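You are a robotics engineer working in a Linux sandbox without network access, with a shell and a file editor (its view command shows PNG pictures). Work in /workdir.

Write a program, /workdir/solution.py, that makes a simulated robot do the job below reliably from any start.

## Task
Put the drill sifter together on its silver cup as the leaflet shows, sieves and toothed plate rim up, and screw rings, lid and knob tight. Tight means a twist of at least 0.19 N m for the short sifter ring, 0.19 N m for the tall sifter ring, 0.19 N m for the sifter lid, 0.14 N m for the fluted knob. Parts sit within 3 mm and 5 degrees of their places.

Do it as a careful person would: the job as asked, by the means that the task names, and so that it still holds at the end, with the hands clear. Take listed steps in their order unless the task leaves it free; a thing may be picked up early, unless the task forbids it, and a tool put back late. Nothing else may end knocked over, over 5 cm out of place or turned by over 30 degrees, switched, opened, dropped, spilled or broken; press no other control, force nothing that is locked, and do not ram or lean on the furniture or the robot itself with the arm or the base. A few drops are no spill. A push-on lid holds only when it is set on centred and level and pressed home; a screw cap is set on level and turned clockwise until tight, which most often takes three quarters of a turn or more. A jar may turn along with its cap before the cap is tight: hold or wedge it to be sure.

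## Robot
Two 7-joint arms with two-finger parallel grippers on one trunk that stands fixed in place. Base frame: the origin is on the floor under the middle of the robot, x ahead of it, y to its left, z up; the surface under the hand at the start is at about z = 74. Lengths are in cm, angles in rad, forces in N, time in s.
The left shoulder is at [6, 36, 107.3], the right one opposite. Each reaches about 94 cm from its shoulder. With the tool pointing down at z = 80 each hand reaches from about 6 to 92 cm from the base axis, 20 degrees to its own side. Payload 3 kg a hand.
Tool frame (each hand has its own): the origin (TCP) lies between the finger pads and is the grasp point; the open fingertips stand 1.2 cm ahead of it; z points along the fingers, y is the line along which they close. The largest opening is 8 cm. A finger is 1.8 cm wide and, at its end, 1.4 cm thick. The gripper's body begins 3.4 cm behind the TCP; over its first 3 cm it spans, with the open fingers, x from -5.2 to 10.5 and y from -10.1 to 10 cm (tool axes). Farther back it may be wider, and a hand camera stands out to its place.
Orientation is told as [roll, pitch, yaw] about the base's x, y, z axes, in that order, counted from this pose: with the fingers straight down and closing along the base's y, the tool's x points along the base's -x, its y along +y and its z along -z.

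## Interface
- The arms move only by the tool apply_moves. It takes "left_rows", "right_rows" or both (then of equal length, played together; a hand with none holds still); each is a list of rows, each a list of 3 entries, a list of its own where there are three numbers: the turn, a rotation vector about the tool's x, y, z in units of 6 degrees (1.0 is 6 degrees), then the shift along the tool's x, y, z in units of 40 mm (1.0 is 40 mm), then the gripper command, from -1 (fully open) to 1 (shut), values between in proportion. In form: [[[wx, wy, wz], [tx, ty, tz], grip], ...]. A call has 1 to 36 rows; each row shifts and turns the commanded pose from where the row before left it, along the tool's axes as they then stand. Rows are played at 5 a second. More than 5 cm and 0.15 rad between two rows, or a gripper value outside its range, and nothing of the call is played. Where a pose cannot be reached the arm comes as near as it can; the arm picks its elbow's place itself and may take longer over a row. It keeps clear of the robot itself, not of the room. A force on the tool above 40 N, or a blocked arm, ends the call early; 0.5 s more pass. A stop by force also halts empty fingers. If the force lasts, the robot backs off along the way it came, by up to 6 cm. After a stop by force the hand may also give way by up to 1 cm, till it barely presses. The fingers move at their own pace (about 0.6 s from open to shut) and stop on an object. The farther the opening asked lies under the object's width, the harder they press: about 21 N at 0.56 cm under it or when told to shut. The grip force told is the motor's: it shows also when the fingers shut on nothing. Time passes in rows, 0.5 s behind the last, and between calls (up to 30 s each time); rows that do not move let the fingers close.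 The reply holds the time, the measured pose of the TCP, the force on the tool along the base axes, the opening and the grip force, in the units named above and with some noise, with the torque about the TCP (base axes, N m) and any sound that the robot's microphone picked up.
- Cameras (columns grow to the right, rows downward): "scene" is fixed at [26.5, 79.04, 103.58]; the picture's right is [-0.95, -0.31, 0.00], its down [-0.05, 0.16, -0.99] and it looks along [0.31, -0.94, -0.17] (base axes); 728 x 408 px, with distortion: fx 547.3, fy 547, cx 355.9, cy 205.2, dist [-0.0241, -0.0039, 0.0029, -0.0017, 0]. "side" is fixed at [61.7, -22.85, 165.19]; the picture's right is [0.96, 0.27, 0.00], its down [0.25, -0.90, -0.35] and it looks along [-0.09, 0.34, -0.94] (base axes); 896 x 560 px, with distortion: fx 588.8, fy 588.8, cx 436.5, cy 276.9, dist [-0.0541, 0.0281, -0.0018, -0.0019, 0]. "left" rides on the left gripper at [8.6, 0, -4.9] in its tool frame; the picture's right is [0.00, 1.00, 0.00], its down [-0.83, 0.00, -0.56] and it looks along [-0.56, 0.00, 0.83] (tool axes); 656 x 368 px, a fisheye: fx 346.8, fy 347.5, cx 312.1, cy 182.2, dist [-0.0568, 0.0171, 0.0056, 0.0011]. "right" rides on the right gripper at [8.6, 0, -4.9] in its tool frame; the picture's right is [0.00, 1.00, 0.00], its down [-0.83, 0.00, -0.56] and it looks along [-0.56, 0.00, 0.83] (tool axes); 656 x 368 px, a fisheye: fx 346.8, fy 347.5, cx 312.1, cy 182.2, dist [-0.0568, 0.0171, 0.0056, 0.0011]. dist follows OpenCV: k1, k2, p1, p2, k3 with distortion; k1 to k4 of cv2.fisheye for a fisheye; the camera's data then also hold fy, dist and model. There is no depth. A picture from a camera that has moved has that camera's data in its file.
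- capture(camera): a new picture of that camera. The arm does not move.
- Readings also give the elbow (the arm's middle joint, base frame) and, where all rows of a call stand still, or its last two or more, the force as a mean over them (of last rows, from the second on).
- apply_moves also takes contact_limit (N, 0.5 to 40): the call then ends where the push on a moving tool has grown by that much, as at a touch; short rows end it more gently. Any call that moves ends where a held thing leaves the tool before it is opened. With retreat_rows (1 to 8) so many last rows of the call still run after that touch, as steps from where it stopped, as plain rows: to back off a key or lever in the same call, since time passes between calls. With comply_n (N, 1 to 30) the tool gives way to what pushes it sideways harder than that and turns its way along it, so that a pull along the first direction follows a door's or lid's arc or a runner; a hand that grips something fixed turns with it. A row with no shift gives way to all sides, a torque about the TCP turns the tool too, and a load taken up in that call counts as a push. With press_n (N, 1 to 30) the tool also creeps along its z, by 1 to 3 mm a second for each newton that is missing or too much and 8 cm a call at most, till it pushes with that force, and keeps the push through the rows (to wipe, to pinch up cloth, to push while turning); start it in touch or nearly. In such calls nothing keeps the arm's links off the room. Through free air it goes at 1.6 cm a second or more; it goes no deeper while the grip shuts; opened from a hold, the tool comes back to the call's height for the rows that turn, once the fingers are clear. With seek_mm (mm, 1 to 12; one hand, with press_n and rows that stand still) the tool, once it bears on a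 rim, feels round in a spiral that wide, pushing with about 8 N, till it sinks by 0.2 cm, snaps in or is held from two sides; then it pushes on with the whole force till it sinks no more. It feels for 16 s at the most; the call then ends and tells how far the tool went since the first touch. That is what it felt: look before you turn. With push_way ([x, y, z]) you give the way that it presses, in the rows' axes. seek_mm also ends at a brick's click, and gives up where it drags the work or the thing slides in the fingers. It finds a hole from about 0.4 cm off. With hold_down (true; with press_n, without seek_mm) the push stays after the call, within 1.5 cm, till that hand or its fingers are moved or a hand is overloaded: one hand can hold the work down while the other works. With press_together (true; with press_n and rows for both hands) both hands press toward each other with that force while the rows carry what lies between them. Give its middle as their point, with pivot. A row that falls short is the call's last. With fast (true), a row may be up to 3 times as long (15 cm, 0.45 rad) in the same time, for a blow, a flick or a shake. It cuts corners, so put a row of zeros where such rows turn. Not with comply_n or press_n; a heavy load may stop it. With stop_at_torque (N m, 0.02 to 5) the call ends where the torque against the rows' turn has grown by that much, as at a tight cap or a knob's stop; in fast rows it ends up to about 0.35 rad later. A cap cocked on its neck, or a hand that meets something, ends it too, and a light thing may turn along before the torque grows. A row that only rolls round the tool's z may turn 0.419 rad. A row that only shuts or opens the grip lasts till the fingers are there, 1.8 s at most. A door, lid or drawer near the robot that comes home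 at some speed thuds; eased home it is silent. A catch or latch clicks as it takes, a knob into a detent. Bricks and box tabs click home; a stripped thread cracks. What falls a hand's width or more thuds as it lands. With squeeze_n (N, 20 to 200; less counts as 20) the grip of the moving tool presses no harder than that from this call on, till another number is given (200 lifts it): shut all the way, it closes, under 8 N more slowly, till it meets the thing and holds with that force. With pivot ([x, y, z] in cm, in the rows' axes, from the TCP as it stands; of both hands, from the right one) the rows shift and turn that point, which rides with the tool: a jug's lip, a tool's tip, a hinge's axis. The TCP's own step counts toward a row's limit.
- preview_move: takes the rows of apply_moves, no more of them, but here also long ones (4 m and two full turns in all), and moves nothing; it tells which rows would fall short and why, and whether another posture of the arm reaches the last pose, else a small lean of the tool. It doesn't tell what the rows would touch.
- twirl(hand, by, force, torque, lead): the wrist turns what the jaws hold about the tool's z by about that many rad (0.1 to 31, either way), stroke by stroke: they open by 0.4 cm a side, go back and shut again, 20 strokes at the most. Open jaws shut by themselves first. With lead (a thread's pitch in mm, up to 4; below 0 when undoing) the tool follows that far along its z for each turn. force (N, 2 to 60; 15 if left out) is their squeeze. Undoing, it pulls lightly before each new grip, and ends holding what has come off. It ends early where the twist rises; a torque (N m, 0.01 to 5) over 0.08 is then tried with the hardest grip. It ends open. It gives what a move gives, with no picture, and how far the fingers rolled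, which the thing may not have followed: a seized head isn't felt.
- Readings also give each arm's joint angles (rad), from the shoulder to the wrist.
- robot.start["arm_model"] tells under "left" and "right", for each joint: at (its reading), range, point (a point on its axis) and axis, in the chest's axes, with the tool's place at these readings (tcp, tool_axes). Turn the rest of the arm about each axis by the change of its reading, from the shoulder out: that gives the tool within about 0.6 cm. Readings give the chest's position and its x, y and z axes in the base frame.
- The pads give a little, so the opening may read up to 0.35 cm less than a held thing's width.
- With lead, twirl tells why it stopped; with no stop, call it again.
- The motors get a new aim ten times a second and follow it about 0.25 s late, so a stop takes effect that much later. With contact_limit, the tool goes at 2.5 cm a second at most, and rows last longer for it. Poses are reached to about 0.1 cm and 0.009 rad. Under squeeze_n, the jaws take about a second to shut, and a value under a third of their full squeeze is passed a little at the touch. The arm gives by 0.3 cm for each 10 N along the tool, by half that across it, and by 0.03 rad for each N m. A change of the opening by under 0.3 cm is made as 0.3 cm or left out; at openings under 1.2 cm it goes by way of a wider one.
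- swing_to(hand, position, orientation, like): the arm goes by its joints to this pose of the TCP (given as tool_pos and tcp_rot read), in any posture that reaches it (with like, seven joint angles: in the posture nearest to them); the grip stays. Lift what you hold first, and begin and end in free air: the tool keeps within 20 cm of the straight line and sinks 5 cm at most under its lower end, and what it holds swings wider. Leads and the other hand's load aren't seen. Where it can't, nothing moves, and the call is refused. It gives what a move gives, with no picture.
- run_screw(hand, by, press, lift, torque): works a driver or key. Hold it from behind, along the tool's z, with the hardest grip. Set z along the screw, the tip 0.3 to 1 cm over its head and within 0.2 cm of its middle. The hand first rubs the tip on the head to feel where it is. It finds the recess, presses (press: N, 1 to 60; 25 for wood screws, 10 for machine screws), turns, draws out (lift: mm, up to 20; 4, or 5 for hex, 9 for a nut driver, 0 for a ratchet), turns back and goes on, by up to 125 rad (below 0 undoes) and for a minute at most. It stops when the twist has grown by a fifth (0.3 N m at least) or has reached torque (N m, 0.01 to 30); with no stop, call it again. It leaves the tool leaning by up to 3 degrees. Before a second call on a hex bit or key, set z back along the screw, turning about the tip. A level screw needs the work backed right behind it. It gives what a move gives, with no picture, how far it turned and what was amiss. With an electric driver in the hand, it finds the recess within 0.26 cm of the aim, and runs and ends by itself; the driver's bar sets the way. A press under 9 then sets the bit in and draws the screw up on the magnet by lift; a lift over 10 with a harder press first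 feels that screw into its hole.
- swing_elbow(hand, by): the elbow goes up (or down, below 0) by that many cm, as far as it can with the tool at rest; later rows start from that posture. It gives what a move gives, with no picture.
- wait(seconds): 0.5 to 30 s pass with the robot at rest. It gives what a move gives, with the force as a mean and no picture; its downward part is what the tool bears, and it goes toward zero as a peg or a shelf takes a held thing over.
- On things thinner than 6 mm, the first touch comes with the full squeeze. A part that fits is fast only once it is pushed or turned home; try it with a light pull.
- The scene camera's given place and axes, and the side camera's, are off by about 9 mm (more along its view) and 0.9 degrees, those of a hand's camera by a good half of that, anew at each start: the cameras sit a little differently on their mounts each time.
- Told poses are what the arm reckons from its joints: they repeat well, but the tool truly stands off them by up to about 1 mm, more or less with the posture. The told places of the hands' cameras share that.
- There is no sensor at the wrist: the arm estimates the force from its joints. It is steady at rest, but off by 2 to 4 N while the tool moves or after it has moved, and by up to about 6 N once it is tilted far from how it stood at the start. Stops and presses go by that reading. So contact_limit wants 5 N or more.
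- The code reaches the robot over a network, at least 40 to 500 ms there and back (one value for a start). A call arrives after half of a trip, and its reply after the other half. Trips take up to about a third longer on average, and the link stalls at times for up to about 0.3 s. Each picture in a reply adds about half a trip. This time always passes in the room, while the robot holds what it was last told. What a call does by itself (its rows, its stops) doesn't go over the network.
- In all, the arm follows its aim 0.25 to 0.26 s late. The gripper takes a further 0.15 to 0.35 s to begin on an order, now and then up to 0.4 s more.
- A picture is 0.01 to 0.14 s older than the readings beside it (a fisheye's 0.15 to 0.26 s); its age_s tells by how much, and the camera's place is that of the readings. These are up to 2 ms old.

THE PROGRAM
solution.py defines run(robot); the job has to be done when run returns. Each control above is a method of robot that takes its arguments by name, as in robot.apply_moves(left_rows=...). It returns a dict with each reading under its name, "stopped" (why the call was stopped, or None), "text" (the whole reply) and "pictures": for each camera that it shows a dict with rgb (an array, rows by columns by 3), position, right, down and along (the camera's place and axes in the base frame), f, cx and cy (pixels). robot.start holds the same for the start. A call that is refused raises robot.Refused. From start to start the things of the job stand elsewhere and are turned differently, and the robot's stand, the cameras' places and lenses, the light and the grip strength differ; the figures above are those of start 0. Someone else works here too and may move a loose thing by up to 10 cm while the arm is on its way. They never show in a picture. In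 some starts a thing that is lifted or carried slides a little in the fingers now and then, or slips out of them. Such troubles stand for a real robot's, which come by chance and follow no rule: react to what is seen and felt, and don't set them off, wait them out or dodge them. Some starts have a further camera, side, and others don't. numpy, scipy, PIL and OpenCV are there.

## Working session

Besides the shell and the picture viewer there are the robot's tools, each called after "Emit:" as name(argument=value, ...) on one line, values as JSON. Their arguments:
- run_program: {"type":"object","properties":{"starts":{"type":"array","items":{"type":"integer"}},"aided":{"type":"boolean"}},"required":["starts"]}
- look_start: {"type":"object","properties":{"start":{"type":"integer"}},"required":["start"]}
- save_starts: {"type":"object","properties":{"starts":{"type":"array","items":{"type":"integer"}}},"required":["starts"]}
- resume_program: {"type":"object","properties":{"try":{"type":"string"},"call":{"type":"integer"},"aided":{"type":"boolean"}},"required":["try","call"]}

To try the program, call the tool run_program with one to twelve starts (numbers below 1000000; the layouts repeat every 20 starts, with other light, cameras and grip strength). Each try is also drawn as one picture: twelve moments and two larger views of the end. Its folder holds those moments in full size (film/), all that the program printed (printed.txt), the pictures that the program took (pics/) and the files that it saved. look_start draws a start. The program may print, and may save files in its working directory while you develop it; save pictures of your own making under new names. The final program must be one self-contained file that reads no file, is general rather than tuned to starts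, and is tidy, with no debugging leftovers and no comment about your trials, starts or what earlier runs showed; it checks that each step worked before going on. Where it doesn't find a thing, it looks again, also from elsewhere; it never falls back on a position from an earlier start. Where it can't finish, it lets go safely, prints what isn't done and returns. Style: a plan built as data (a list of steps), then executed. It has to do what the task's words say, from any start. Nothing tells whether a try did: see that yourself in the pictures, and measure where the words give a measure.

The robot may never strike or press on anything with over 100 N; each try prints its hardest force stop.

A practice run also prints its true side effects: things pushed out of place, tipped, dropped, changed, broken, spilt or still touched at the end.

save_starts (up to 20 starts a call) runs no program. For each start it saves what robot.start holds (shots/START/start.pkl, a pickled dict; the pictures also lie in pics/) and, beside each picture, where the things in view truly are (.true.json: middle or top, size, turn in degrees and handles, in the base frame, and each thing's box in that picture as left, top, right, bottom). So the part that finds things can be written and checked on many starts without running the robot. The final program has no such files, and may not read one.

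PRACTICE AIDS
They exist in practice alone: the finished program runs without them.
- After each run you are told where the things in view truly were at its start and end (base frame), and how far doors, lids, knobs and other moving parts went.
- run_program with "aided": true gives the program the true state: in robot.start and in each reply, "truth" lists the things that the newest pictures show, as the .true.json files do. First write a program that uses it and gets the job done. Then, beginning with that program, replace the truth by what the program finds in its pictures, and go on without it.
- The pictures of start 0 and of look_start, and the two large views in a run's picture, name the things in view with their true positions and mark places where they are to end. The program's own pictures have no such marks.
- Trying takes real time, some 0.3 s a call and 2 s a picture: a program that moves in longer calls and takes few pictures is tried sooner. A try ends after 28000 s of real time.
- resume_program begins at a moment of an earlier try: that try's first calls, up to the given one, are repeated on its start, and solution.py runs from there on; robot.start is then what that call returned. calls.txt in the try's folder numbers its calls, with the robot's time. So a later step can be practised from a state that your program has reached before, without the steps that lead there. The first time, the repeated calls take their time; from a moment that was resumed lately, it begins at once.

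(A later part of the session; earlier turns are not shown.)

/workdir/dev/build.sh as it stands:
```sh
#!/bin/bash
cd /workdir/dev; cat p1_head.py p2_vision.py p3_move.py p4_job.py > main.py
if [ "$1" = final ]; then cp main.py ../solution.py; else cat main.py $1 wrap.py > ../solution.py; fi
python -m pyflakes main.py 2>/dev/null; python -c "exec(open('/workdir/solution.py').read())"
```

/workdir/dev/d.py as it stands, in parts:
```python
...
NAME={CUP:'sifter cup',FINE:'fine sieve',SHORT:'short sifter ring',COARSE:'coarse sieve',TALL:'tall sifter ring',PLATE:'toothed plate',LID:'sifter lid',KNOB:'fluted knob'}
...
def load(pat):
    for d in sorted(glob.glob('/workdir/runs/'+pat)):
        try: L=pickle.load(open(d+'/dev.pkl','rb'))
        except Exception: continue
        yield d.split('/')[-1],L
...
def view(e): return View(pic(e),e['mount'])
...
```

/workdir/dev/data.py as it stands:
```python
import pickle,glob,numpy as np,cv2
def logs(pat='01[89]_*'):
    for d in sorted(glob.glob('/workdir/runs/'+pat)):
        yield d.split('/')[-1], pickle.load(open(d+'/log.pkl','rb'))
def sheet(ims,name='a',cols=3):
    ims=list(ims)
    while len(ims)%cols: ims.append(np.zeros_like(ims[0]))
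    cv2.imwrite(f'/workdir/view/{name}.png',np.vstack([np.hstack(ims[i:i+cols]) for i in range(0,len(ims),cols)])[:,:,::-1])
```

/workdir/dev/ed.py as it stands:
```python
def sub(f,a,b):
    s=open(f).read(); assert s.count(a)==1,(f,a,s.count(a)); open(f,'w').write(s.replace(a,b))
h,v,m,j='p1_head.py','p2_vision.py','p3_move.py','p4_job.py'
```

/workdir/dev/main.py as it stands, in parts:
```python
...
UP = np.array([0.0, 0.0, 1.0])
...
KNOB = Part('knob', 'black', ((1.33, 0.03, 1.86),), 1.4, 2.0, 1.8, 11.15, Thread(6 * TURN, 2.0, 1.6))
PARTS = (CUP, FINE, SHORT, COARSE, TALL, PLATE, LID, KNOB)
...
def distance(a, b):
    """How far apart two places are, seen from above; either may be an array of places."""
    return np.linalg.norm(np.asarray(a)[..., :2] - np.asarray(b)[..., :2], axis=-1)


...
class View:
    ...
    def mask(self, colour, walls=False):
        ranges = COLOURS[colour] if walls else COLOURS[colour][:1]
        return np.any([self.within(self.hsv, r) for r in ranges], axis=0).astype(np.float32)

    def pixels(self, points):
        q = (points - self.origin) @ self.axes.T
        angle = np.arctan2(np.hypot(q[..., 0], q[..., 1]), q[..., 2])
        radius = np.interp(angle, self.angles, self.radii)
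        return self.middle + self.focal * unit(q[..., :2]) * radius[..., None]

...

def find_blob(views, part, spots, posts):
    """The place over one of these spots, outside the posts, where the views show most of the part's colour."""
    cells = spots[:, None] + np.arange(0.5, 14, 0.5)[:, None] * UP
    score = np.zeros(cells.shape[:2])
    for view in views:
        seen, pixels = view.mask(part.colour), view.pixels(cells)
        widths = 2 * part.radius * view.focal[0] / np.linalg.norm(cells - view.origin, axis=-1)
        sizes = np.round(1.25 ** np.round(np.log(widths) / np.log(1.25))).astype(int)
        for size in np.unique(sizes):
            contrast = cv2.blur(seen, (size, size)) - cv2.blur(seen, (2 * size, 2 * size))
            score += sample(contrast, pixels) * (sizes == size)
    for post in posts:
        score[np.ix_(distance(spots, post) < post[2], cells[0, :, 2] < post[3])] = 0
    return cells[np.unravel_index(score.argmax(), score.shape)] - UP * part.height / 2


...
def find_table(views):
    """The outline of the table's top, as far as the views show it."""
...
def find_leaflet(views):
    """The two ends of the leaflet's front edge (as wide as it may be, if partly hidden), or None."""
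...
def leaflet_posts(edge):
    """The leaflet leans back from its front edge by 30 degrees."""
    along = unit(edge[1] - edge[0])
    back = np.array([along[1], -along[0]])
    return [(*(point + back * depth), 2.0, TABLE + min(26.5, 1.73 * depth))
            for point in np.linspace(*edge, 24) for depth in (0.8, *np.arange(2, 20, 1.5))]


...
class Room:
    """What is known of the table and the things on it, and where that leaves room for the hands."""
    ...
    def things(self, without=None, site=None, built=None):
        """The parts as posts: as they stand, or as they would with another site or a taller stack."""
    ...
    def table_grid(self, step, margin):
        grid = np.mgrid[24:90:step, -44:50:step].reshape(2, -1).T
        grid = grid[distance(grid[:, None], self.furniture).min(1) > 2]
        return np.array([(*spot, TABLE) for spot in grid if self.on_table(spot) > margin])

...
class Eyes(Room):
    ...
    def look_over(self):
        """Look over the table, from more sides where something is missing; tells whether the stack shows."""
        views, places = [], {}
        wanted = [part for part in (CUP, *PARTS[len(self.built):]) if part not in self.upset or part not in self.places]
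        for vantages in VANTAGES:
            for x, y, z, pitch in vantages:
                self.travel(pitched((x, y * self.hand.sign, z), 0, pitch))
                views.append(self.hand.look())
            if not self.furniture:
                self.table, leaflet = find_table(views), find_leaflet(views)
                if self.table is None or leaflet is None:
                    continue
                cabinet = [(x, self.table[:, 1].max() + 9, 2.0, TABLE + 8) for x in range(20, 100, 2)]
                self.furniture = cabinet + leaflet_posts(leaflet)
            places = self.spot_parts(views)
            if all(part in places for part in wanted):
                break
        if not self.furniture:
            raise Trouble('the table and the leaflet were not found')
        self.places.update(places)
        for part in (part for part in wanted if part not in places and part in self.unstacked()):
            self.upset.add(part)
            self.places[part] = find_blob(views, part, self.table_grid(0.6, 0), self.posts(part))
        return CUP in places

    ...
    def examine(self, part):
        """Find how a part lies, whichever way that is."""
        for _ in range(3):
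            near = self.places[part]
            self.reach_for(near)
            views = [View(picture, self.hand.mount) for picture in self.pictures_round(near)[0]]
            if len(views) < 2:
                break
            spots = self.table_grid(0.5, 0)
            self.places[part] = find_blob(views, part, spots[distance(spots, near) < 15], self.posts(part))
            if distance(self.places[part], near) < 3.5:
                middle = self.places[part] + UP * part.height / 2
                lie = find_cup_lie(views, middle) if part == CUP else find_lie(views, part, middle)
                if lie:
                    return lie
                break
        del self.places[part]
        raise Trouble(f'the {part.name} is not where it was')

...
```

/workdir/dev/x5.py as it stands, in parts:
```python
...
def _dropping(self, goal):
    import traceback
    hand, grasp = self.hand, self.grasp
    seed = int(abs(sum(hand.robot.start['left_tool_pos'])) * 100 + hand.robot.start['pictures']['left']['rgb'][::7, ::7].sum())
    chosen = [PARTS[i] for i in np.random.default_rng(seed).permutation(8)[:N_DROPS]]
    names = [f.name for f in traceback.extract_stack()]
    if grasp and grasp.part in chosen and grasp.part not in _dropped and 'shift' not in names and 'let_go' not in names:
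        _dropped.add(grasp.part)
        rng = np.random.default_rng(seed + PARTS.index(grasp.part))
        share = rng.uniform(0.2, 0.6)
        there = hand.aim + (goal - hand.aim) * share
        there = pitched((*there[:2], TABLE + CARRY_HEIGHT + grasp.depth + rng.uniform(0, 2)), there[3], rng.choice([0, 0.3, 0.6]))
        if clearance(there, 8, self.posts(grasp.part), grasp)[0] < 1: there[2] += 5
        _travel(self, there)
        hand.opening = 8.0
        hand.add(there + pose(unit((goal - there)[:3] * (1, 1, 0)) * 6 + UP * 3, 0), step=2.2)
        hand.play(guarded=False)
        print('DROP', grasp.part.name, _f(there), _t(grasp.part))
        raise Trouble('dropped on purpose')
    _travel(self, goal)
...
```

```bash
cd /workdir/dev; python - <<'E'
from ed import *
sub(v,'''def find_blob(views, part, spots, posts):
    """The place over one of these spots, outside the posts, where the views show most of the part's colour."""
''','''def find_blob(views, part, spots, things, furniture):
    """The place over one of these spots, outside the other things, where the views show most of the part's colour."""
''')
sub(v,'''        seen, pixels = view.mask(part.colour), view.pixels(cells)
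''','''        seen, pixels = view.mask(part.colour), view.pixels(cells)
        for x, y, radius, top in furniture:     # the leaflet shows all the colours
            size = radius * view.focal[0] / np.linalg.norm((x, y, top) - view.origin)
            cv2.circle(seen, view.pixels(np.array([x, y, top])).astype(int).tolist(), round(size), 0, -1)
''')
sub(v,"    for post in posts:\n        score[np.ix_","    for post in things + furniture:\n        score[np.ix_")
sub(j,"find_blob(views, part, self.table_grid(0.6, 0), self.posts(part))","find_blob(views, part, self.table_grid(0.6, 0), self.things(part), self.furniture)")
sub(j,'''            self.places[part] = find_blob(views, part, spots[distance(spots, near) < 15], self.posts(part))
''','''            spots = spots[distance(spots, near) < 15]
            self.places[part] = find_blob(views, part, spots, self.things(part), self.furniture)
''')
E
./build.sh x5.py; awk 'length>120' main.py; cat > u38.py <<'E'
from d import *
import itertools
for name,L in list(load('032_*')):
    gs=[list(g) for k,g in itertools.groupby([e for e in L if e['kind']=='pic'],lambda e:e['at'][-1]=='look_over') if k]
    for es in gs[:3]:
        if len(es[0]['built'])>1: continue
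        views=[view(e) for e in es[:4]]; room=Room.__new__(Room); room.table=find_table(views); room.furniture=leaflet_posts(find_leaflet(views))
        T=es[3]['T']; out=[]
        for q in PARTS:
            posts=[(*T[NAME[p]]['centre'][:2],p.radius,74+p.height) for p in PARTS if p!=q]
            b=find_blob(views,q,room.table_grid(.6,0),posts,room.furniture); out.append(distance(b,T[NAME[q]]['centre']))
        print(name,T['sifter cup']['tilt'],np.round(out,1))
E
python u38.py
```

```text
032_start14 0 [ 0.8  0.7  1.1  0.8  1.5  0.6  0.6 20. ]
032_start16 0 [ 0.5  0.9  0.6  0.9  0.4  0.9  0.6 22.5]
032_start21 0 [ 1.1  1.1  1.1  0.9  1.2  1.3  2.  15.1]
032_start23 0 [ 1.7  0.2  1.4  0.1  1.   0.6  0.4 11.9]
032_start23 0 [ 0.3  0.2  1.2  0.1  0.4  0.2  0.4 18.2]
032_start23 90 [ 5.5  0.2  1.2  0.1  0.4  0.2  0.4 20.1]
032_start27 0 [ 0.2  0.2  0.7  0.4  0.5  0.3  0.5 17.9]
032_start31 0 [ 0.1  0.9  0.8  1.   0.9  0.9  1.  23.4]
032_start35 0 [ 2.2  0.3  0.2  0.3  0.6  0.5  0.3 25.6]
032_start37 0 [ 1.6  0.8  0.4  0.6  1.   0.3  0.6 21.8]
032_start37 0 [ 1.1  0.5  0.2  0.4  1.3  0.3  0.3 23.5]
032_start4 0 [ 1.3  0.6  0.7  0.9  1.1  0.9  0.5 29.8]
032_start47 0 [ 0.2  0.2  0.2  0.4  0.1  0.3  0.7 17.9]
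032_start53 0 [1.5 0.9 0.9 1.1 1.  0.6 0.9 1.1]
032_start54 0 [ 0.6  0.5  1.1  0.4  0.2  0.8  0.6 16.9]
```

```bash
cd /workdir/dev; cat > u39.py <<'E'
from d import *
import itertools
ims=[]
for name,L in list(load('032_start1[46]'))+list(load('032_start4')):
    es=[e for e in L if e['kind']=='pic' and e['at'][-1]=='look_over'][:4]
    views=[view(e) for e in es[:4]]; room=Room.__new__(Room); room.table=find_table(views); room.furniture=leaflet_posts(find_leaflet(views))
    T=es[3]['T']; posts=[(*T[NAME[p]]['centre'][:2],p.radius,74+p.height) for p in PARTS if p!=KNOB]
    b=find_blob(views,KNOB,room.table_grid(.6,0),posts,room.furniture); print(b,T['fluted knob']['centre'])
    for w in views:
        im=np.clip(w.rgb*255,0,255).astype(np.uint8); im[w.mask('black')>0]=(0,0,255); cv2.circle(im,w.pixels(b+UP).astype(int).tolist(),14,(255,0,0),2); ims.append(cv2.resize(im,None,fx=.6,fy=.6))
sheet(ims,'a',4)
E
python u39.py
```

```text
[55.2 17.2 77.5] [73.1, 8.2, 75.0]
[ 59.4 -15.8  77.5] [67.6, 5.1, 75.0]
[ 54.  -21.2  74.5] [59.0, 8.2, 75.0]
```

View /workdir/view/a.png

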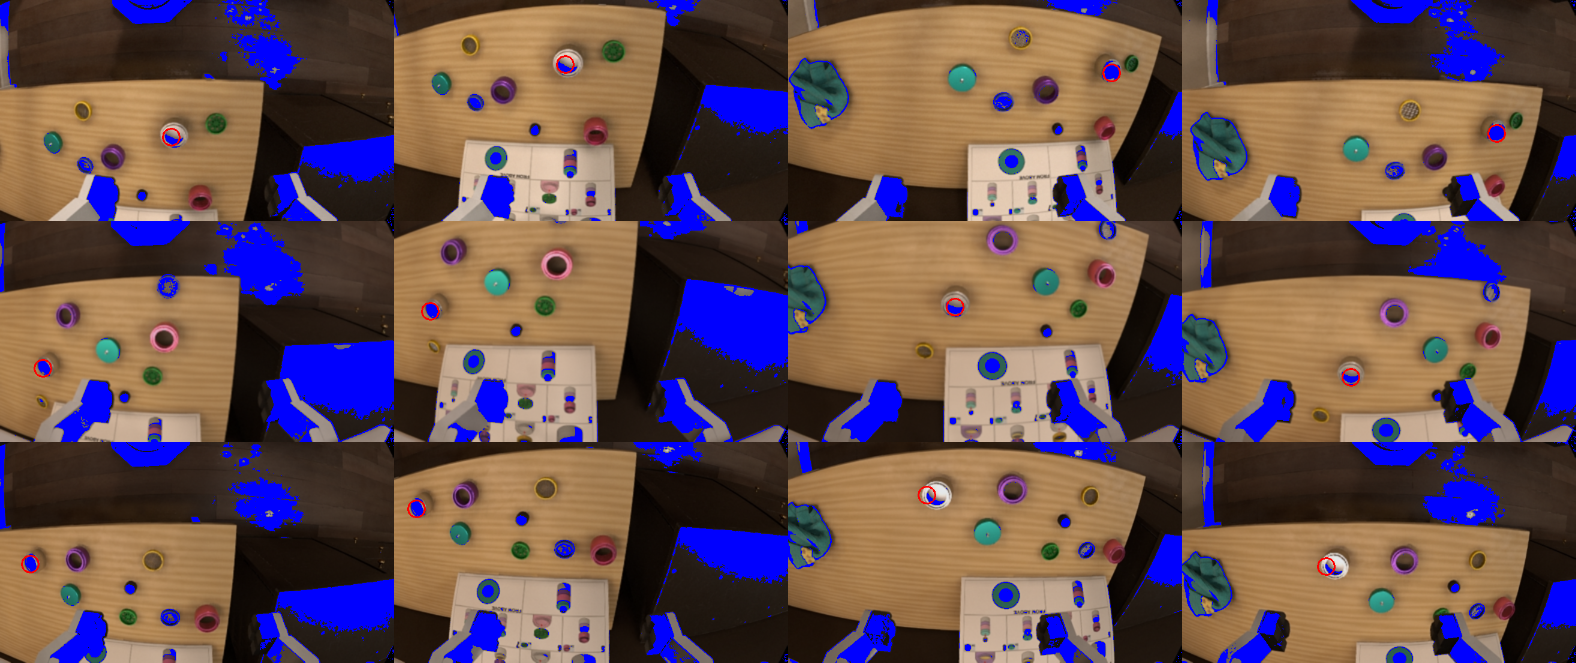

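```bash
cd /workdir/dev; sed -i 's/    chosen = \[PARTS\[i\] for i in np.random.default_rng(seed).permutation(8)\[:N_DROPS\]\]/    chosen = [CUP] + [PARTS[1 + i] for i in np.random.default_rng(seed).permutation(7)[:N_DROPS]]/' x5.py; sed -i "s/if grasp and grasp.part in chosen and/if grasp and grasp.part in chosen and (grasp.part != CUP or len(self.built) == 1) and/" x5.py; ./build.sh x5.py; grep -n "chosen" x5.py | cut -c1-170
```

```text
10:    chosen = [CUP] + [PARTS[1 + i] for i in np.random.default_rng(seed).permutation(7)[:N_DROPS]]
12:    if grasp and grasp.part in chosen and (grasp.part != CUP or len(self.built) == 1) and grasp.part not in _dropped and 'shift' not in names and 'let_go' not in names
```

Emit:
run_program(starts=[23,17,14,1,15,11,0,2,5,7,9,12], aided=true)

```text
start 23: the program ran to its end; ended at 997 s after 533 calls; force stops 0; side effects: none; picture: runs/033_start23/film.png
truly, at the start (base frame, cm): sifter cup middle [68.5, 18.1, 76.0], turned -172.0 degrees; fine sieve middle [70.8, 9.6, 74.6], turned 32.0 degrees; coarse sieve middle [53.9, 6.9, 74.6], turned -67.0 degrees; toothed plate middle [54.4, 36.4, 74.6], turned 83.0 degrees; short sifter ring middle [65.4, -12.7, 75.5], turned -138.0 degrees; tall sifter ring middle [72.8, 36.8, 76.0], turned 118.0 degrees; sifter lid middle [51.2, 23.7, 75.4], turned -107.0 degrees; fluted knob middle [59.0, 25.1, 75.0], turned -23.0 degrees
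truly, at the end (base frame, cm): sifter cup middle [55.2, 8.9, 76.0], turned -112.0 degrees; fine sieve middle [55.2, 8.9, 78.2], turned -121.0 degrees; coarse sieve middle [11.3, -13.9, 5.2], turned -144.0 degrees; toothed plate middle [54.4, 36.4, 74.6], turned 83.0 degrees; short sifter ring middle [55.2, 8.9, 79.0], turned -130.0 degrees; tall sifter ring middle [72.8, 36.8, 76.0], turned 118.0 degrees; sifter lid middle [51.2, 23.7, 75.4], turned -107.0 degrees; fluted knob middle [59.0, 25.1, 75.0], turned -23.0 degrees; teal t-shirt middle [62.6, -46.0, 76.4], its own corners (two of the hem, then the upper outer ends) [[61.9, -43.0, 74.1], [60.7, -45.2, 74.1], [64.9, -50.9, 74.1], [54.6, -44.4, 74.7]], the middle of its top edge [68.7, -45.9, 75.0], 23% lying open
END shor+0 ['cup', 'fine ', 'short'] troubles 11

start 17: the program ran to its end; ended at 565 s after 340 calls; force stops 0; side effects: none; picture: runs/033_start17/film.png
truly, at the start (base frame, cm): sifter cup middle [68.0, 19.2, 76.0], turned 108.0 degrees; fine sieve middle [64.3, -17.6, 74.6], turned -40.0 degrees; coarse sieve middle [62.8, 37.6, 74.6], turned 173.0 degrees; toothed plate middle [63.1, 5.5, 74.6], turned 65.0 degrees; short sifter ring middle [54.0, -1.6, 75.5], turned 48.0 degrees; tall sifter ring middle [64.5, 30.0, 76.0], turned 170.0 degrees; sifter lid middle [58.9, 21.7, 75.4], turned 177.0 degrees; fluted knob middle [70.4, -3.2, 75.0], turned -11.0 degrees; leaflet middle [85.7, 13.1, 87.3], turned -97.0 degrees
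truly, at the end (base frame, cm): sifter cup middle [17.5, 11.5, 6.6], turned 118.0 degrees; fine sieve middle [64.3, -17.6, 74.6], turned -40.0 degrees; coarse sieve middle [62.8, 37.6, 74.6], turned 173.0 degrees; toothed plate middle [63.1, 5.5, 74.6], turned 65.0 degrees; short sifter ring middle [54.0, -1.6, 75.5], turned 48.0 degrees; tall sifter ring middle [64.5, 30.0, 76.0], turned 170.0 degrees; sifter lid middle [65.0, 14.3, 75.4], turned 177.0 degrees; fluted knob middle [70.4, -3.2, 75.0], turned -11.0 degrees; teal t-shirt middle [62.6, -46.0, 76.4], its own corners (two of the hem, then the upper outer ends) [[61.9, -43.0, 74.1], [60.7, -45.2, 74.1], [65.0, -50.9, 74.1], [54.6, -44.3, 74.7]], the middle of its top edge [68.7, -45.9, 75.0], 23% lying open
END ['cup'] troubles 8

start 14: the program ran to its end; ended at 507 s after 289 calls; force stops 0; side effects: sifter cup on the floor; picture: runs/033_start14/film.png
truly, at the start (base frame, cm): sifter cup middle [55.4, 17.1, 76.0], turned -91.0 degrees; fine sieve middle [50.9, -3.9, 74.6], turned 76.0 degrees; coarse sieve middle [65.4, -6.4, 74.6], turned 169.0 degrees; toothed plate middle [53.8, 25.8, 74.6], turned 106.0 degrees; short sifter ring middle [61.8, 2.5, 75.5], turned -74.0 degrees; tall sifter ring middle [72.7, 22.8, 76.0], turned 27.0 degrees; sifter lid middle [59.4, -15.2, 75.4], turned 70.0 degrees; fluted knob middle [73.1, 8.2, 75.0], turned 71.0 degrees
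truly, at the end (base frame, cm): sifter cup middle [95.8, -1.8, 2.8], turned 84.0 degrees; fine sieve middle [50.9, -3.9, 74.6], turned 76.0 degrees; coarse sieve middle [65.4, -6.4, 74.6], turned 169.0 degrees; toothed plate middle [53.8, 25.8, 74.6], turned 106.0 degrees; short sifter ring middle [61.8, 2.5, 75.5], turned -74.0 degrees; tall sifter ring middle [72.7, 22.8, 76.0], turned 27.0 degrees; sifter lid middle [59.4, -15.2, 75.4], turned 70.0 degrees; fluted knob middle [73.1, 8.2, 75.0], turned 71.0 degrees; teal t-shirt middle [62.6, -56.0, 76.4], its own corners (two of the hem, then the upper outer ends) [[61.9, -53.0, 74.1], [60.7, -55.2, 74.1], [65.0, -60.9, 74.1], [54.6, -54.3, 74.7]], the middle of its top edge [68.7, -55.9, 75.0], 23% lying open
END ['cup'] troubles 8

start 1: the program ran to its end; ended at 907 s after 574 calls; force stops 0; side effects: none; picture: runs/033_start1/film.png
truly, at the start (base frame, cm): sifter cup middle [53.7, 4.1, 76.0], turned -106.0 degrees; fine sieve middle [51.0, -24.5, 74.6], turned -57.0 degrees; coarse sieve middle [45.9, 10.3, 74.6], turned -174.0 degrees; toothed plate middle [35.6, 18.6, 74.6], turned 25.0 degrees; short sifter ring middle [50.8, -4.9, 75.5], turned -179.0 degrees; tall sifter ring middle [50.1, 20.4, 76.0], turned -79.0 degrees; sifter lid middle [32.8, -28.0, 75.4], turned 25.0 degrees; fluted knob middle [39.8, -1.7, 75.0], turned -82.0 degrees; leaflet middle [70.4, -1.9, 87.3], turned -92.0 degrees; teal t-shirt middle [47.6, -61.0, 76.4], its own corners (two of the hem, then the upper outer ends) [[46.9, -58.0, 74.1], [45.7, -60.2, 74.1], [49.9, -65.9, 74.1], [39.6, -59.4, 74.7]], the middle of its top edge [53.7, -60.9, 75.0], 23% lying open
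truly, at the end (base frame, cm): sifter cup middle [42.4, -13.9, 76.0], turned 177.0 degrees; fine sieve middle [42.4, -13.9, 78.2], turned 9.0 degrees; coarse sieve middle [42.4, -13.8, 80.6], turned -69.0 degrees; toothed plate middle [42.4, -13.8, 84.0], turned 57.0 degrees; short sifter ring middle [42.4, -13.9, 79.0], turned -116.0 degrees; tall sifter ring middle [42.4, -13.9, 81.9], turned -33.0 degrees; sifter lid middle [16.5, -3.8, 7.4], turned 70.0 degrees; fluted knob middle [39.1, -1.6, 75.0], turned -83.0 degrees; teal t-shirt middle [47.6, -61.0, 76.4], its own corners (two of the hem, then the upper outer ends) [[46.9, -58.0, 74.1], [45.7, -60.2, 74.1], [49.9, -65.9, 74.1], [39.6, -59.4, 74.7]], the middle of its top edge [53.7, -60.9, 75.0], 23% lying open
END shor+0 tall+4 ['cup', 'fine ', 'short', 'coars', 'tall ', 'tooth'] troubles 10

start 15: the program ran to its end; ended at 963 s after 462 calls; force stops 0; side effects: none; picture: runs/033_start15/film.png
truly, at the start (base frame, cm): sifter cup middle [63.8, -31.1, 76.0], turned 61.0 degrees; fine sieve middle [63.1, -13.7, 74.6], turned -2.0 degrees; coarse sieve middle [57.2, 7.2, 74.6], turned 107.0 degrees; toothed plate middle [48.2, 2.7, 74.6], turned 14.0 degrees; short sifter ring middle [56.8, 15.5, 75.5], turned 26.0 degrees; tall sifter ring middle [61.9, 25.0, 76.0], turned -25.0 degrees; sifter lid middle [55.5, -16.9, 75.4], turned 169.0 degrees; fluted knob middle [56.3, -5.7, 75.0], turned -143.0 degrees; leaflet middle [77.2, -0.6, 87.3], turned -90.0 degrees
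truly, at the end (base frame, cm): sifter cup middle [41.8, -29.0, 76.0], turned 51.0 degrees; fine sieve middle [41.8, -29.0, 78.2], turned -76.0 degrees; coarse sieve middle [41.8, -29.0, 80.6], turned 159.0 degrees; toothed plate middle [41.8, -29.0, 84.0], turned -167.0 degrees; short sifter ring middle [41.8, -29.0, 79.0], turned -87.0 degrees; tall sifter ring middle [41.8, -29.0, 81.9], turned 32.0 degrees; sifter lid middle [41.8, -29.0, 84.6], turned -9.0 degrees; fluted knob middle [41.8, -29.0, 86.1], turned -176.0 degrees; teal t-shirt middle [52.6, -66.0, 76.4], its own corners (two of the hem, then the upper outer ends) [[51.9, -63.0, 74.1], [50.7, -65.2, 74.1], [54.9, -70.9, 74.1], [44.6, -64.4, 74.7]], the middle of its top edge [58.7, -65.9, 75.0], 23% lying open
END shor+4 tall+5 lid+6 knob-1 ['cup', 'fine ', 'short', 'coars', 'tall ', 'tooth', 'lid', 'knob'] troubles 4

start 11: the program ran to its end; ended at 1122 s after 545 calls; force stops 0; side effects: none; picture: runs/033_start11/film.png
truly, at the start (base frame, cm): sifter cup middle [64.3, -8.0, 76.0], turned 92.0 degrees; fine sieve middle [54.9, -22.6, 74.6], turned 164.0 degrees; coarse sieve middle [56.8, 22.0, 74.6], turned -45.0 degrees; toothed plate middle [66.3, 15.7, 74.6], turned 119.0 degrees; short sifter ring middle [62.0, 0.9, 75.5], turned 94.0 degrees; tall sifter ring middle [54.9, 10.9, 76.0], turned 31.0 degrees; sifter lid middle [52.6, -5.0, 75.4], turned -109.0 degrees; fluted knob middle [47.2, 9.3, 75.0], turned -85.0 degrees; leaflet middle [82.9, 7.8, 87.3], turned -89.0 degrees; teal t-shirt middle [57.6, -61.0, 76.4], its own corners (two of the hem, then the upper outer ends) [[56.9, -58.0, 74.1], [55.7, -60.2, 74.1], [59.9, -65.9, 74.1], [49.6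, -59.4, 74.7]], the middle of its top edge [63.7, -60.9, 75.0], 23% lying open
truly, at the end (base frame, cm): sifter cup middle [50.7, -15.9, 76.0], turned 120.0 degrees; fine sieve middle [50.7, -15.9, 78.2], turned -76.0 degrees; coarse sieve middle [50.6, -15.9, 80.6], turned 164.0 degrees; toothed plate middle [50.7, -15.9, 84.0], turned 69.0 degrees; short sifter ring middle [50.7, -15.9, 79.0], turned -91.0 degrees; tall sifter ring middle [50.7, -15.9, 81.9], turned -148.0 degrees; sifter lid middle [50.7, -15.9, 84.6], turned 175.0 degrees; fluted knob middle [50.7, -15.9, 86.1], turned -107.0 degrees; teal t-shirt middle [57.6, -61.0, 76.4], its own corners (two of the hem, then the upper outer ends) [[56.9, -58.0, 74.1], [55.7, -60.2, 74.1], [59.9, -65.9, 74.1], [49.6, -59.4, 74.7]], the middle of its top edge [63.7, -60.9, 75.0], 23% lying open
END shor+1 tall+6 lid+5 knob+1 ['cup', 'fine ', 'short', 'coars', 'tall ', 'tooth', 'lid', 'knob'] troubles 5

start 0: the program ran to its end; ended at 1154 s after 572 calls; force stops 0; side effects: sifter lid on the floor; picture: runs/033_start0/film.png
truly, at the start (base frame, cm): sifter cup middle [65.1, 24.3, 76.0], turned -107.0 degrees; fine sieve middle [63.7, -18.4, 74.6], turned -90.0 degrees; coarse sieve middle [64.5, -6.3, 74.6], turned 76.0 degrees; toothed plate middle [63.6, 5.4, 74.6], turned -98.0 degrees; short sifter ring middle [52.1, 16.4, 75.5], turned -169.0 degrees; tall sifter ring middle [55.0, -3.3, 76.0], turned 52.0 degrees; sifter lid middle [53.0, -12.9, 75.4], turned -62.0 degrees; fluted knob middle [45.1, 22.2, 75.0], turned 129.0 degrees; leaflet middle [81.9, 1.8, 87.3], turned -90.0 degrees
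truly, at the end (base frame, cm): sifter cup middle [45.6, 4.7, 76.0], turned -87.0 degrees; fine sieve middle [45.6, 4.7, 78.2], turned 134.0 degrees; coarse sieve middle [45.6, 4.7, 80.6], turned 0.0 degrees; toothed plate middle [45.6, 4.7, 84.0], turned 116.0 degrees; short sifter ring middle [45.6, 4.7, 79.0], turned 123.0 degrees; tall sifter ring middle [45.6, 4.7, 81.9], turned 38.0 degrees; sifter lid middle [76.8, 21.9, 1.4], turned -96.0 degrees; fluted knob middle [45.1, 22.2, 75.0], turned 129.0 degrees; teal t-shirt middle [57.6, -61.0, 76.4], its own corners (two of the hem, then the upper outer ends) [[56.9, -58.0, 74.1], [55.7, -60.2, 74.1], [59.9, -65.9, 74.1], [49.6, -59.4, 74.7]], the middle of its top edge [63.7, -60.9, 75.0], 23% lying open
END shor+2 tall+7 ['cup', 'fine ', 'short', 'coars', 'tall ', 'tooth'] troubles 11

start 2: the program ran to its end; ended at 915 s after 456 calls; force stops 0; side effects: none; picture: runs/033_start2/film.png
truly, at the start (base frame, cm): sifter cup middle [50.1, 8.7, 76.0], turned 88.0 degrees; fine sieve middle [51.1, 33.9, 74.6], turned -72.0 degrees; coarse sieve middle [67.4, 21.8, 74.6], turned 120.0 degrees; toothed plate middle [52.7, 17.6, 74.6], turned -137.0 degrees; short sifter ring middle [60.2, -7.4, 75.5], turned 26.0 degrees; tall sifter ring middle [58.2, 25.4, 76.0], turned 93.0 degrees; sifter lid middle [64.1, 3.8, 75.4], turned 167.0 degrees; fluted knob middle [59.0, 36.4, 75.0], turned -97.0 degrees; leaflet middle [82.1, 18.7, 87.3], turned -90.0 degrees; teal t-shirt middle [57.6, -46.0, 76.4], its own corners (two of the hem, then the upper outer ends) [[56.9, -43.0, 74.1], [55.7, -45.2, 74.1], [59.9, -50.9, 74.1], [49.6, -44.4, 74.7]], the middle of its top edge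 [63.7, -45.9, 75.0], 23% lying open
truly, at the end (base frame, cm): sifter cup middle [51.5, 5.3, 76.0], turned 90.0 degrees; fine sieve middle [51.6, 5.3, 78.2], turned -75.0 degrees; coarse sieve middle [51.5, 5.3, 80.6], turned -74.0 degrees; toothed plate middle [51.5, 5.3, 84.0], turned 59.0 degrees; short sifter ring middle [51.5, 5.3, 79.0], turned -17.0 degrees; tall sifter ring middle [51.5, 5.3, 81.9], turned 118.0 degrees; sifter lid middle [51.5, 5.3, 84.6], turned 74.0 degrees; fluted knob middle [51.5, 5.3, 86.1], turned -130.0 degrees; teal t-shirt middle [57.6, -46.0, 76.4], its own corners (two of the hem, then the upper outer ends) [[56.9, -43.0, 74.1], [55.7, -45.2, 74.1], [59.9, -50.9, 74.1], [49.6, -44.4, 74.7]], the middle of its top edge [63.7, -45.9, 75.0], 23% lying open
END shor+0 tall+8 lid+8 knob+1 ['cup', 'fine ', 'short', 'coars', 'tall ', 'tooth', 'lid', 'knob'] troubles 3

start 5: the program ran to its end; ended at 742 s after 436 calls; force stops 0; side effects: none; picture: runs/033_start5/film.png
truly, at the start (base frame, cm): sifter cup middle [53.9, 5.6, 76.0], turned 112.0 degrees; fine sieve middle [53.3, -3.4, 74.6], turned 117.0 degrees; coarse sieve middle [45.0, -16.4, 74.6], turned 63.0 degrees; toothed plate middle [58.4, 19.6, 74.6], turned -140.0 degrees; short sifter ring middle [39.5, -4.8, 75.5], turned 74.0 degrees; tall sifter ring middle [44.0, 17.9, 76.0], turned -143.0 degrees; sifter lid middle [52.5, -24.3, 75.4], turned 173.0 degrees; fluted knob middle [39.5, 2.7, 75.0], turned -51.0 degrees; leaflet middle [76.3, 8.0, 87.3], turned -88.0 degrees; teal t-shirt middle [52.6, -61.0, 76.4], its own corners (two of the hem, then the upper outer ends) [[51.9, -58.0, 74.1], [50.7, -60.2, 74.1], [54.9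, -65.9, 74.1], [44.6, -59.4, 74.7]], the middle of its top edge [58.7, -60.9, 75.0], 23% lying open
truly, at the end (base frame, cm): sifter cup middle [55.4, 7.0, 76.0], turned 160.0 degrees; fine sieve middle [55.4, 7.1, 78.2], turned 170.0 degrees; coarse sieve middle [55.5, 7.0, 80.6], turned -125.0 degrees; toothed plate middle [55.4, 7.0, 84.0], turned 85.0 degrees; short sifter ring middle [55.4, 7.0, 79.0], turned 121.0 degrees; tall sifter ring middle [55.4, 7.0, 81.9], turned 41.0 degrees; sifter lid middle [55.4, 7.0, 84.6], turned 68.0 degrees; fluted knob middle [55.4, 7.0, 86.1], turned -89.0 degrees; teal t-shirt middle [52.6, -61.0, 76.4], its own corners (two of the hem, then the upper outer ends) [[51.9, -58.0, 74.1], [50.7, -60.2, 74.1], [54.9, -65.9, 74.1], [44.6, -59.4, 74.7]], the middle of its top edge [58.7, -60.9, 75.0], 23% lying open
END shor+0 tall+6 lid+6 knob+0 ['cup', 'fine ', 'short', 'coars', 'tall ', 'tooth', 'lid', 'knob'] troubles 3

start 7: the program ran to its end; ended at 815 s after 453 calls; force stops 0; side effects: none; picture: runs/033_start7/film.png
truly, at the start (base frame, cm): sifter cup middle [43.2, 5.5, 76.0], turned -27.0 degrees; fine sieve middle [49.7, -15.0, 74.6], turned -122.0 degrees; coarse sieve middle [54.8, 22.4, 74.6], turned 100.0 degrees; toothed plate middle [55.4, 30.7, 74.6], turned -135.0 degrees; short sifter ring middle [44.0, 22.7, 75.5], turned 15.0 degrees; tall sifter ring middle [60.7, 14.4, 76.0], turned -10.0 degrees; sifter lid middle [46.9, -5.1, 75.4], turned 21.0 degrees; fluted knob middle [61.1, 5.3, 75.0], turned 69.0 degrees; leaflet middle [77.0, 5.0, 87.3], turned -93.0 degrees
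truly, at the end (base frame, cm): sifter cup middle [46.1, 2.1, 76.0], turned 54.0 degrees; fine sieve middle [46.1, 2.1, 78.2], turned -96.0 degrees; coarse sieve middle [46.1, 2.1, 80.6], turned -99.0 degrees; toothed plate middle [46.2, 2.1, 84.0], turned 133.0 degrees; short sifter ring middle [46.1, 2.1, 79.0], turned 141.0 degrees; tall sifter ring middle [46.1, 2.1, 81.9], turned 120.0 degrees; sifter lid middle [46.1, 2.1, 84.6], turned -122.0 degrees; fluted knob middle [46.1, 2.1, 86.1], turned -32.0 degrees; teal t-shirt middle [52.6, -51.0, 76.4], its own corners (two of the hem, then the upper outer ends) [[51.9, -48.0, 74.1], [50.7, -50.2, 74.1], [55.0, -55.9, 74.1], [44.6, -49.3, 74.7]], the middle of its top edge [58.7, -50.9, 75.0], 23% lying open
END shor+2 tall+4 lid+8 knob+0 ['cup', 'fine ', 'short', 'coars', 'tall ', 'tooth', 'lid', 'knob'] troubles 3

start 9: the program ran to its end; ended at 552 s after 294 calls; force stops 0; side effects: sifter low on the floor; picture: runs/033_start9/film.png
truly, at the start (base frame, cm): sifter cup middle [53.7, -3.9, 76.0], turned -167.0 degrees; fine sieve middle [64.6, -6.4, 74.6], turned 42.0 degrees; coarse sieve middle [68.1, 32.3, 74.6], turned 176.0 degrees; toothed plate middle [58.9, 9.3, 74.6], turned -135.0 degrees; short sifter ring middle [66.1, -20.2, 75.5], turned 51.0 degrees; tall sifter ring middle [68.6, 18.1, 76.0], turned -70.0 degrees; sifter lid middle [54.9, 19.9, 75.4], turned -139.0 degrees; fluted knob middle [60.8, 29.0, 75.0], turned 179.0 degrees; leaflet middle [86.1, 14.7, 87.3], turned -91.0 degrees; teal t-shirt middle [62.6, -51.0, 76.4], its own corners (two of the hem, then the upper outer ends) [[61.9, -48.0, 74.1], [60.7, -50.2, 74.1], [64.9, -55.9, 74.1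], [54.6, -49.4, 74.7]], the middle of its top edge [68.7, -50.9, 75.0], 23% lying open
truly, at the end (base frame, cm): sifter cup middle [52.4, -11.5, 76.0], turned -166.0 degrees; fine sieve middle [52.4, -11.5, 78.2], turned 89.0 degrees; coarse sieve middle [68.1, 32.3, 74.6], turned 176.0 degrees; toothed plate middle [58.9, 9.3, 74.6], turned -135.0 degrees; short sifter ring middle [74.2, -108.9, 2.8], turned 167.0 degrees; tall sifter ring middle [68.6, 18.1, 76.0], turned -70.0 degrees; sifter lid middle [54.9, 19.9, 75.4], turned -139.0 degrees; fluted knob middle [60.8, 29.0, 75.0], turned 179.0 degrees; teal t-shirt middle [62.6, -51.0, 76.4], its own corners (two of the hem, then the upper outer ends) [[61.9, -48.0, 74.1], [60.7, -50.2, 74.1], [64.9, -55.9, 74.1], [54.6, -49.4, 74.7]], the middle of its top edge [68.7, -50.9, 75.0], 23% lying open
END ['cup', 'fine '] troubles 8

start 12: the program ran to its end; ended at 486 s after 292 calls; force stops 0; side effects: sifter low on the floor; picture: runs/033_start12/film.png
truly, at the start (base frame, cm): sifter cup middle [55.6, -5.3, 76.0], turned 125.0 degrees; fine sieve middle [63.5, -18.1, 74.6], turned -22.0 degrees; coarse sieve middle [71.3, 20.9, 74.6], turned -27.0 degrees; toothed plate middle [65.6, 2.5, 74.6], turned 129.0 degrees; short sifter ring middle [51.4, 6.7, 75.5], turned -75.0 degrees; tall sifter ring middle [51.9, 23.6, 76.0], turned -118.0 degrees; sifter lid middle [54.6, -25.4, 75.4], turned -91.0 degrees; fluted knob middle [64.3, 18.0, 75.0], turned -100.0 degrees; leaflet middle [85.7, 8.2, 87.3], turned -90.0 degrees; teal t-shirt middle [62.6, -56.0, 76.4], its own corners (two of the hem, then the upper outer ends) [[61.9, -53.0, 74.1], [60.7, -55.2,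 74.1], [65.0, -60.9, 74.1], [54.6, -54.3, 74.7]], the middle of its top edge [68.7, -55.9, 75.0], 23% lying open
truly, at the end (base frame, cm): 
END ['cup', 'fine '] troubles 8
```

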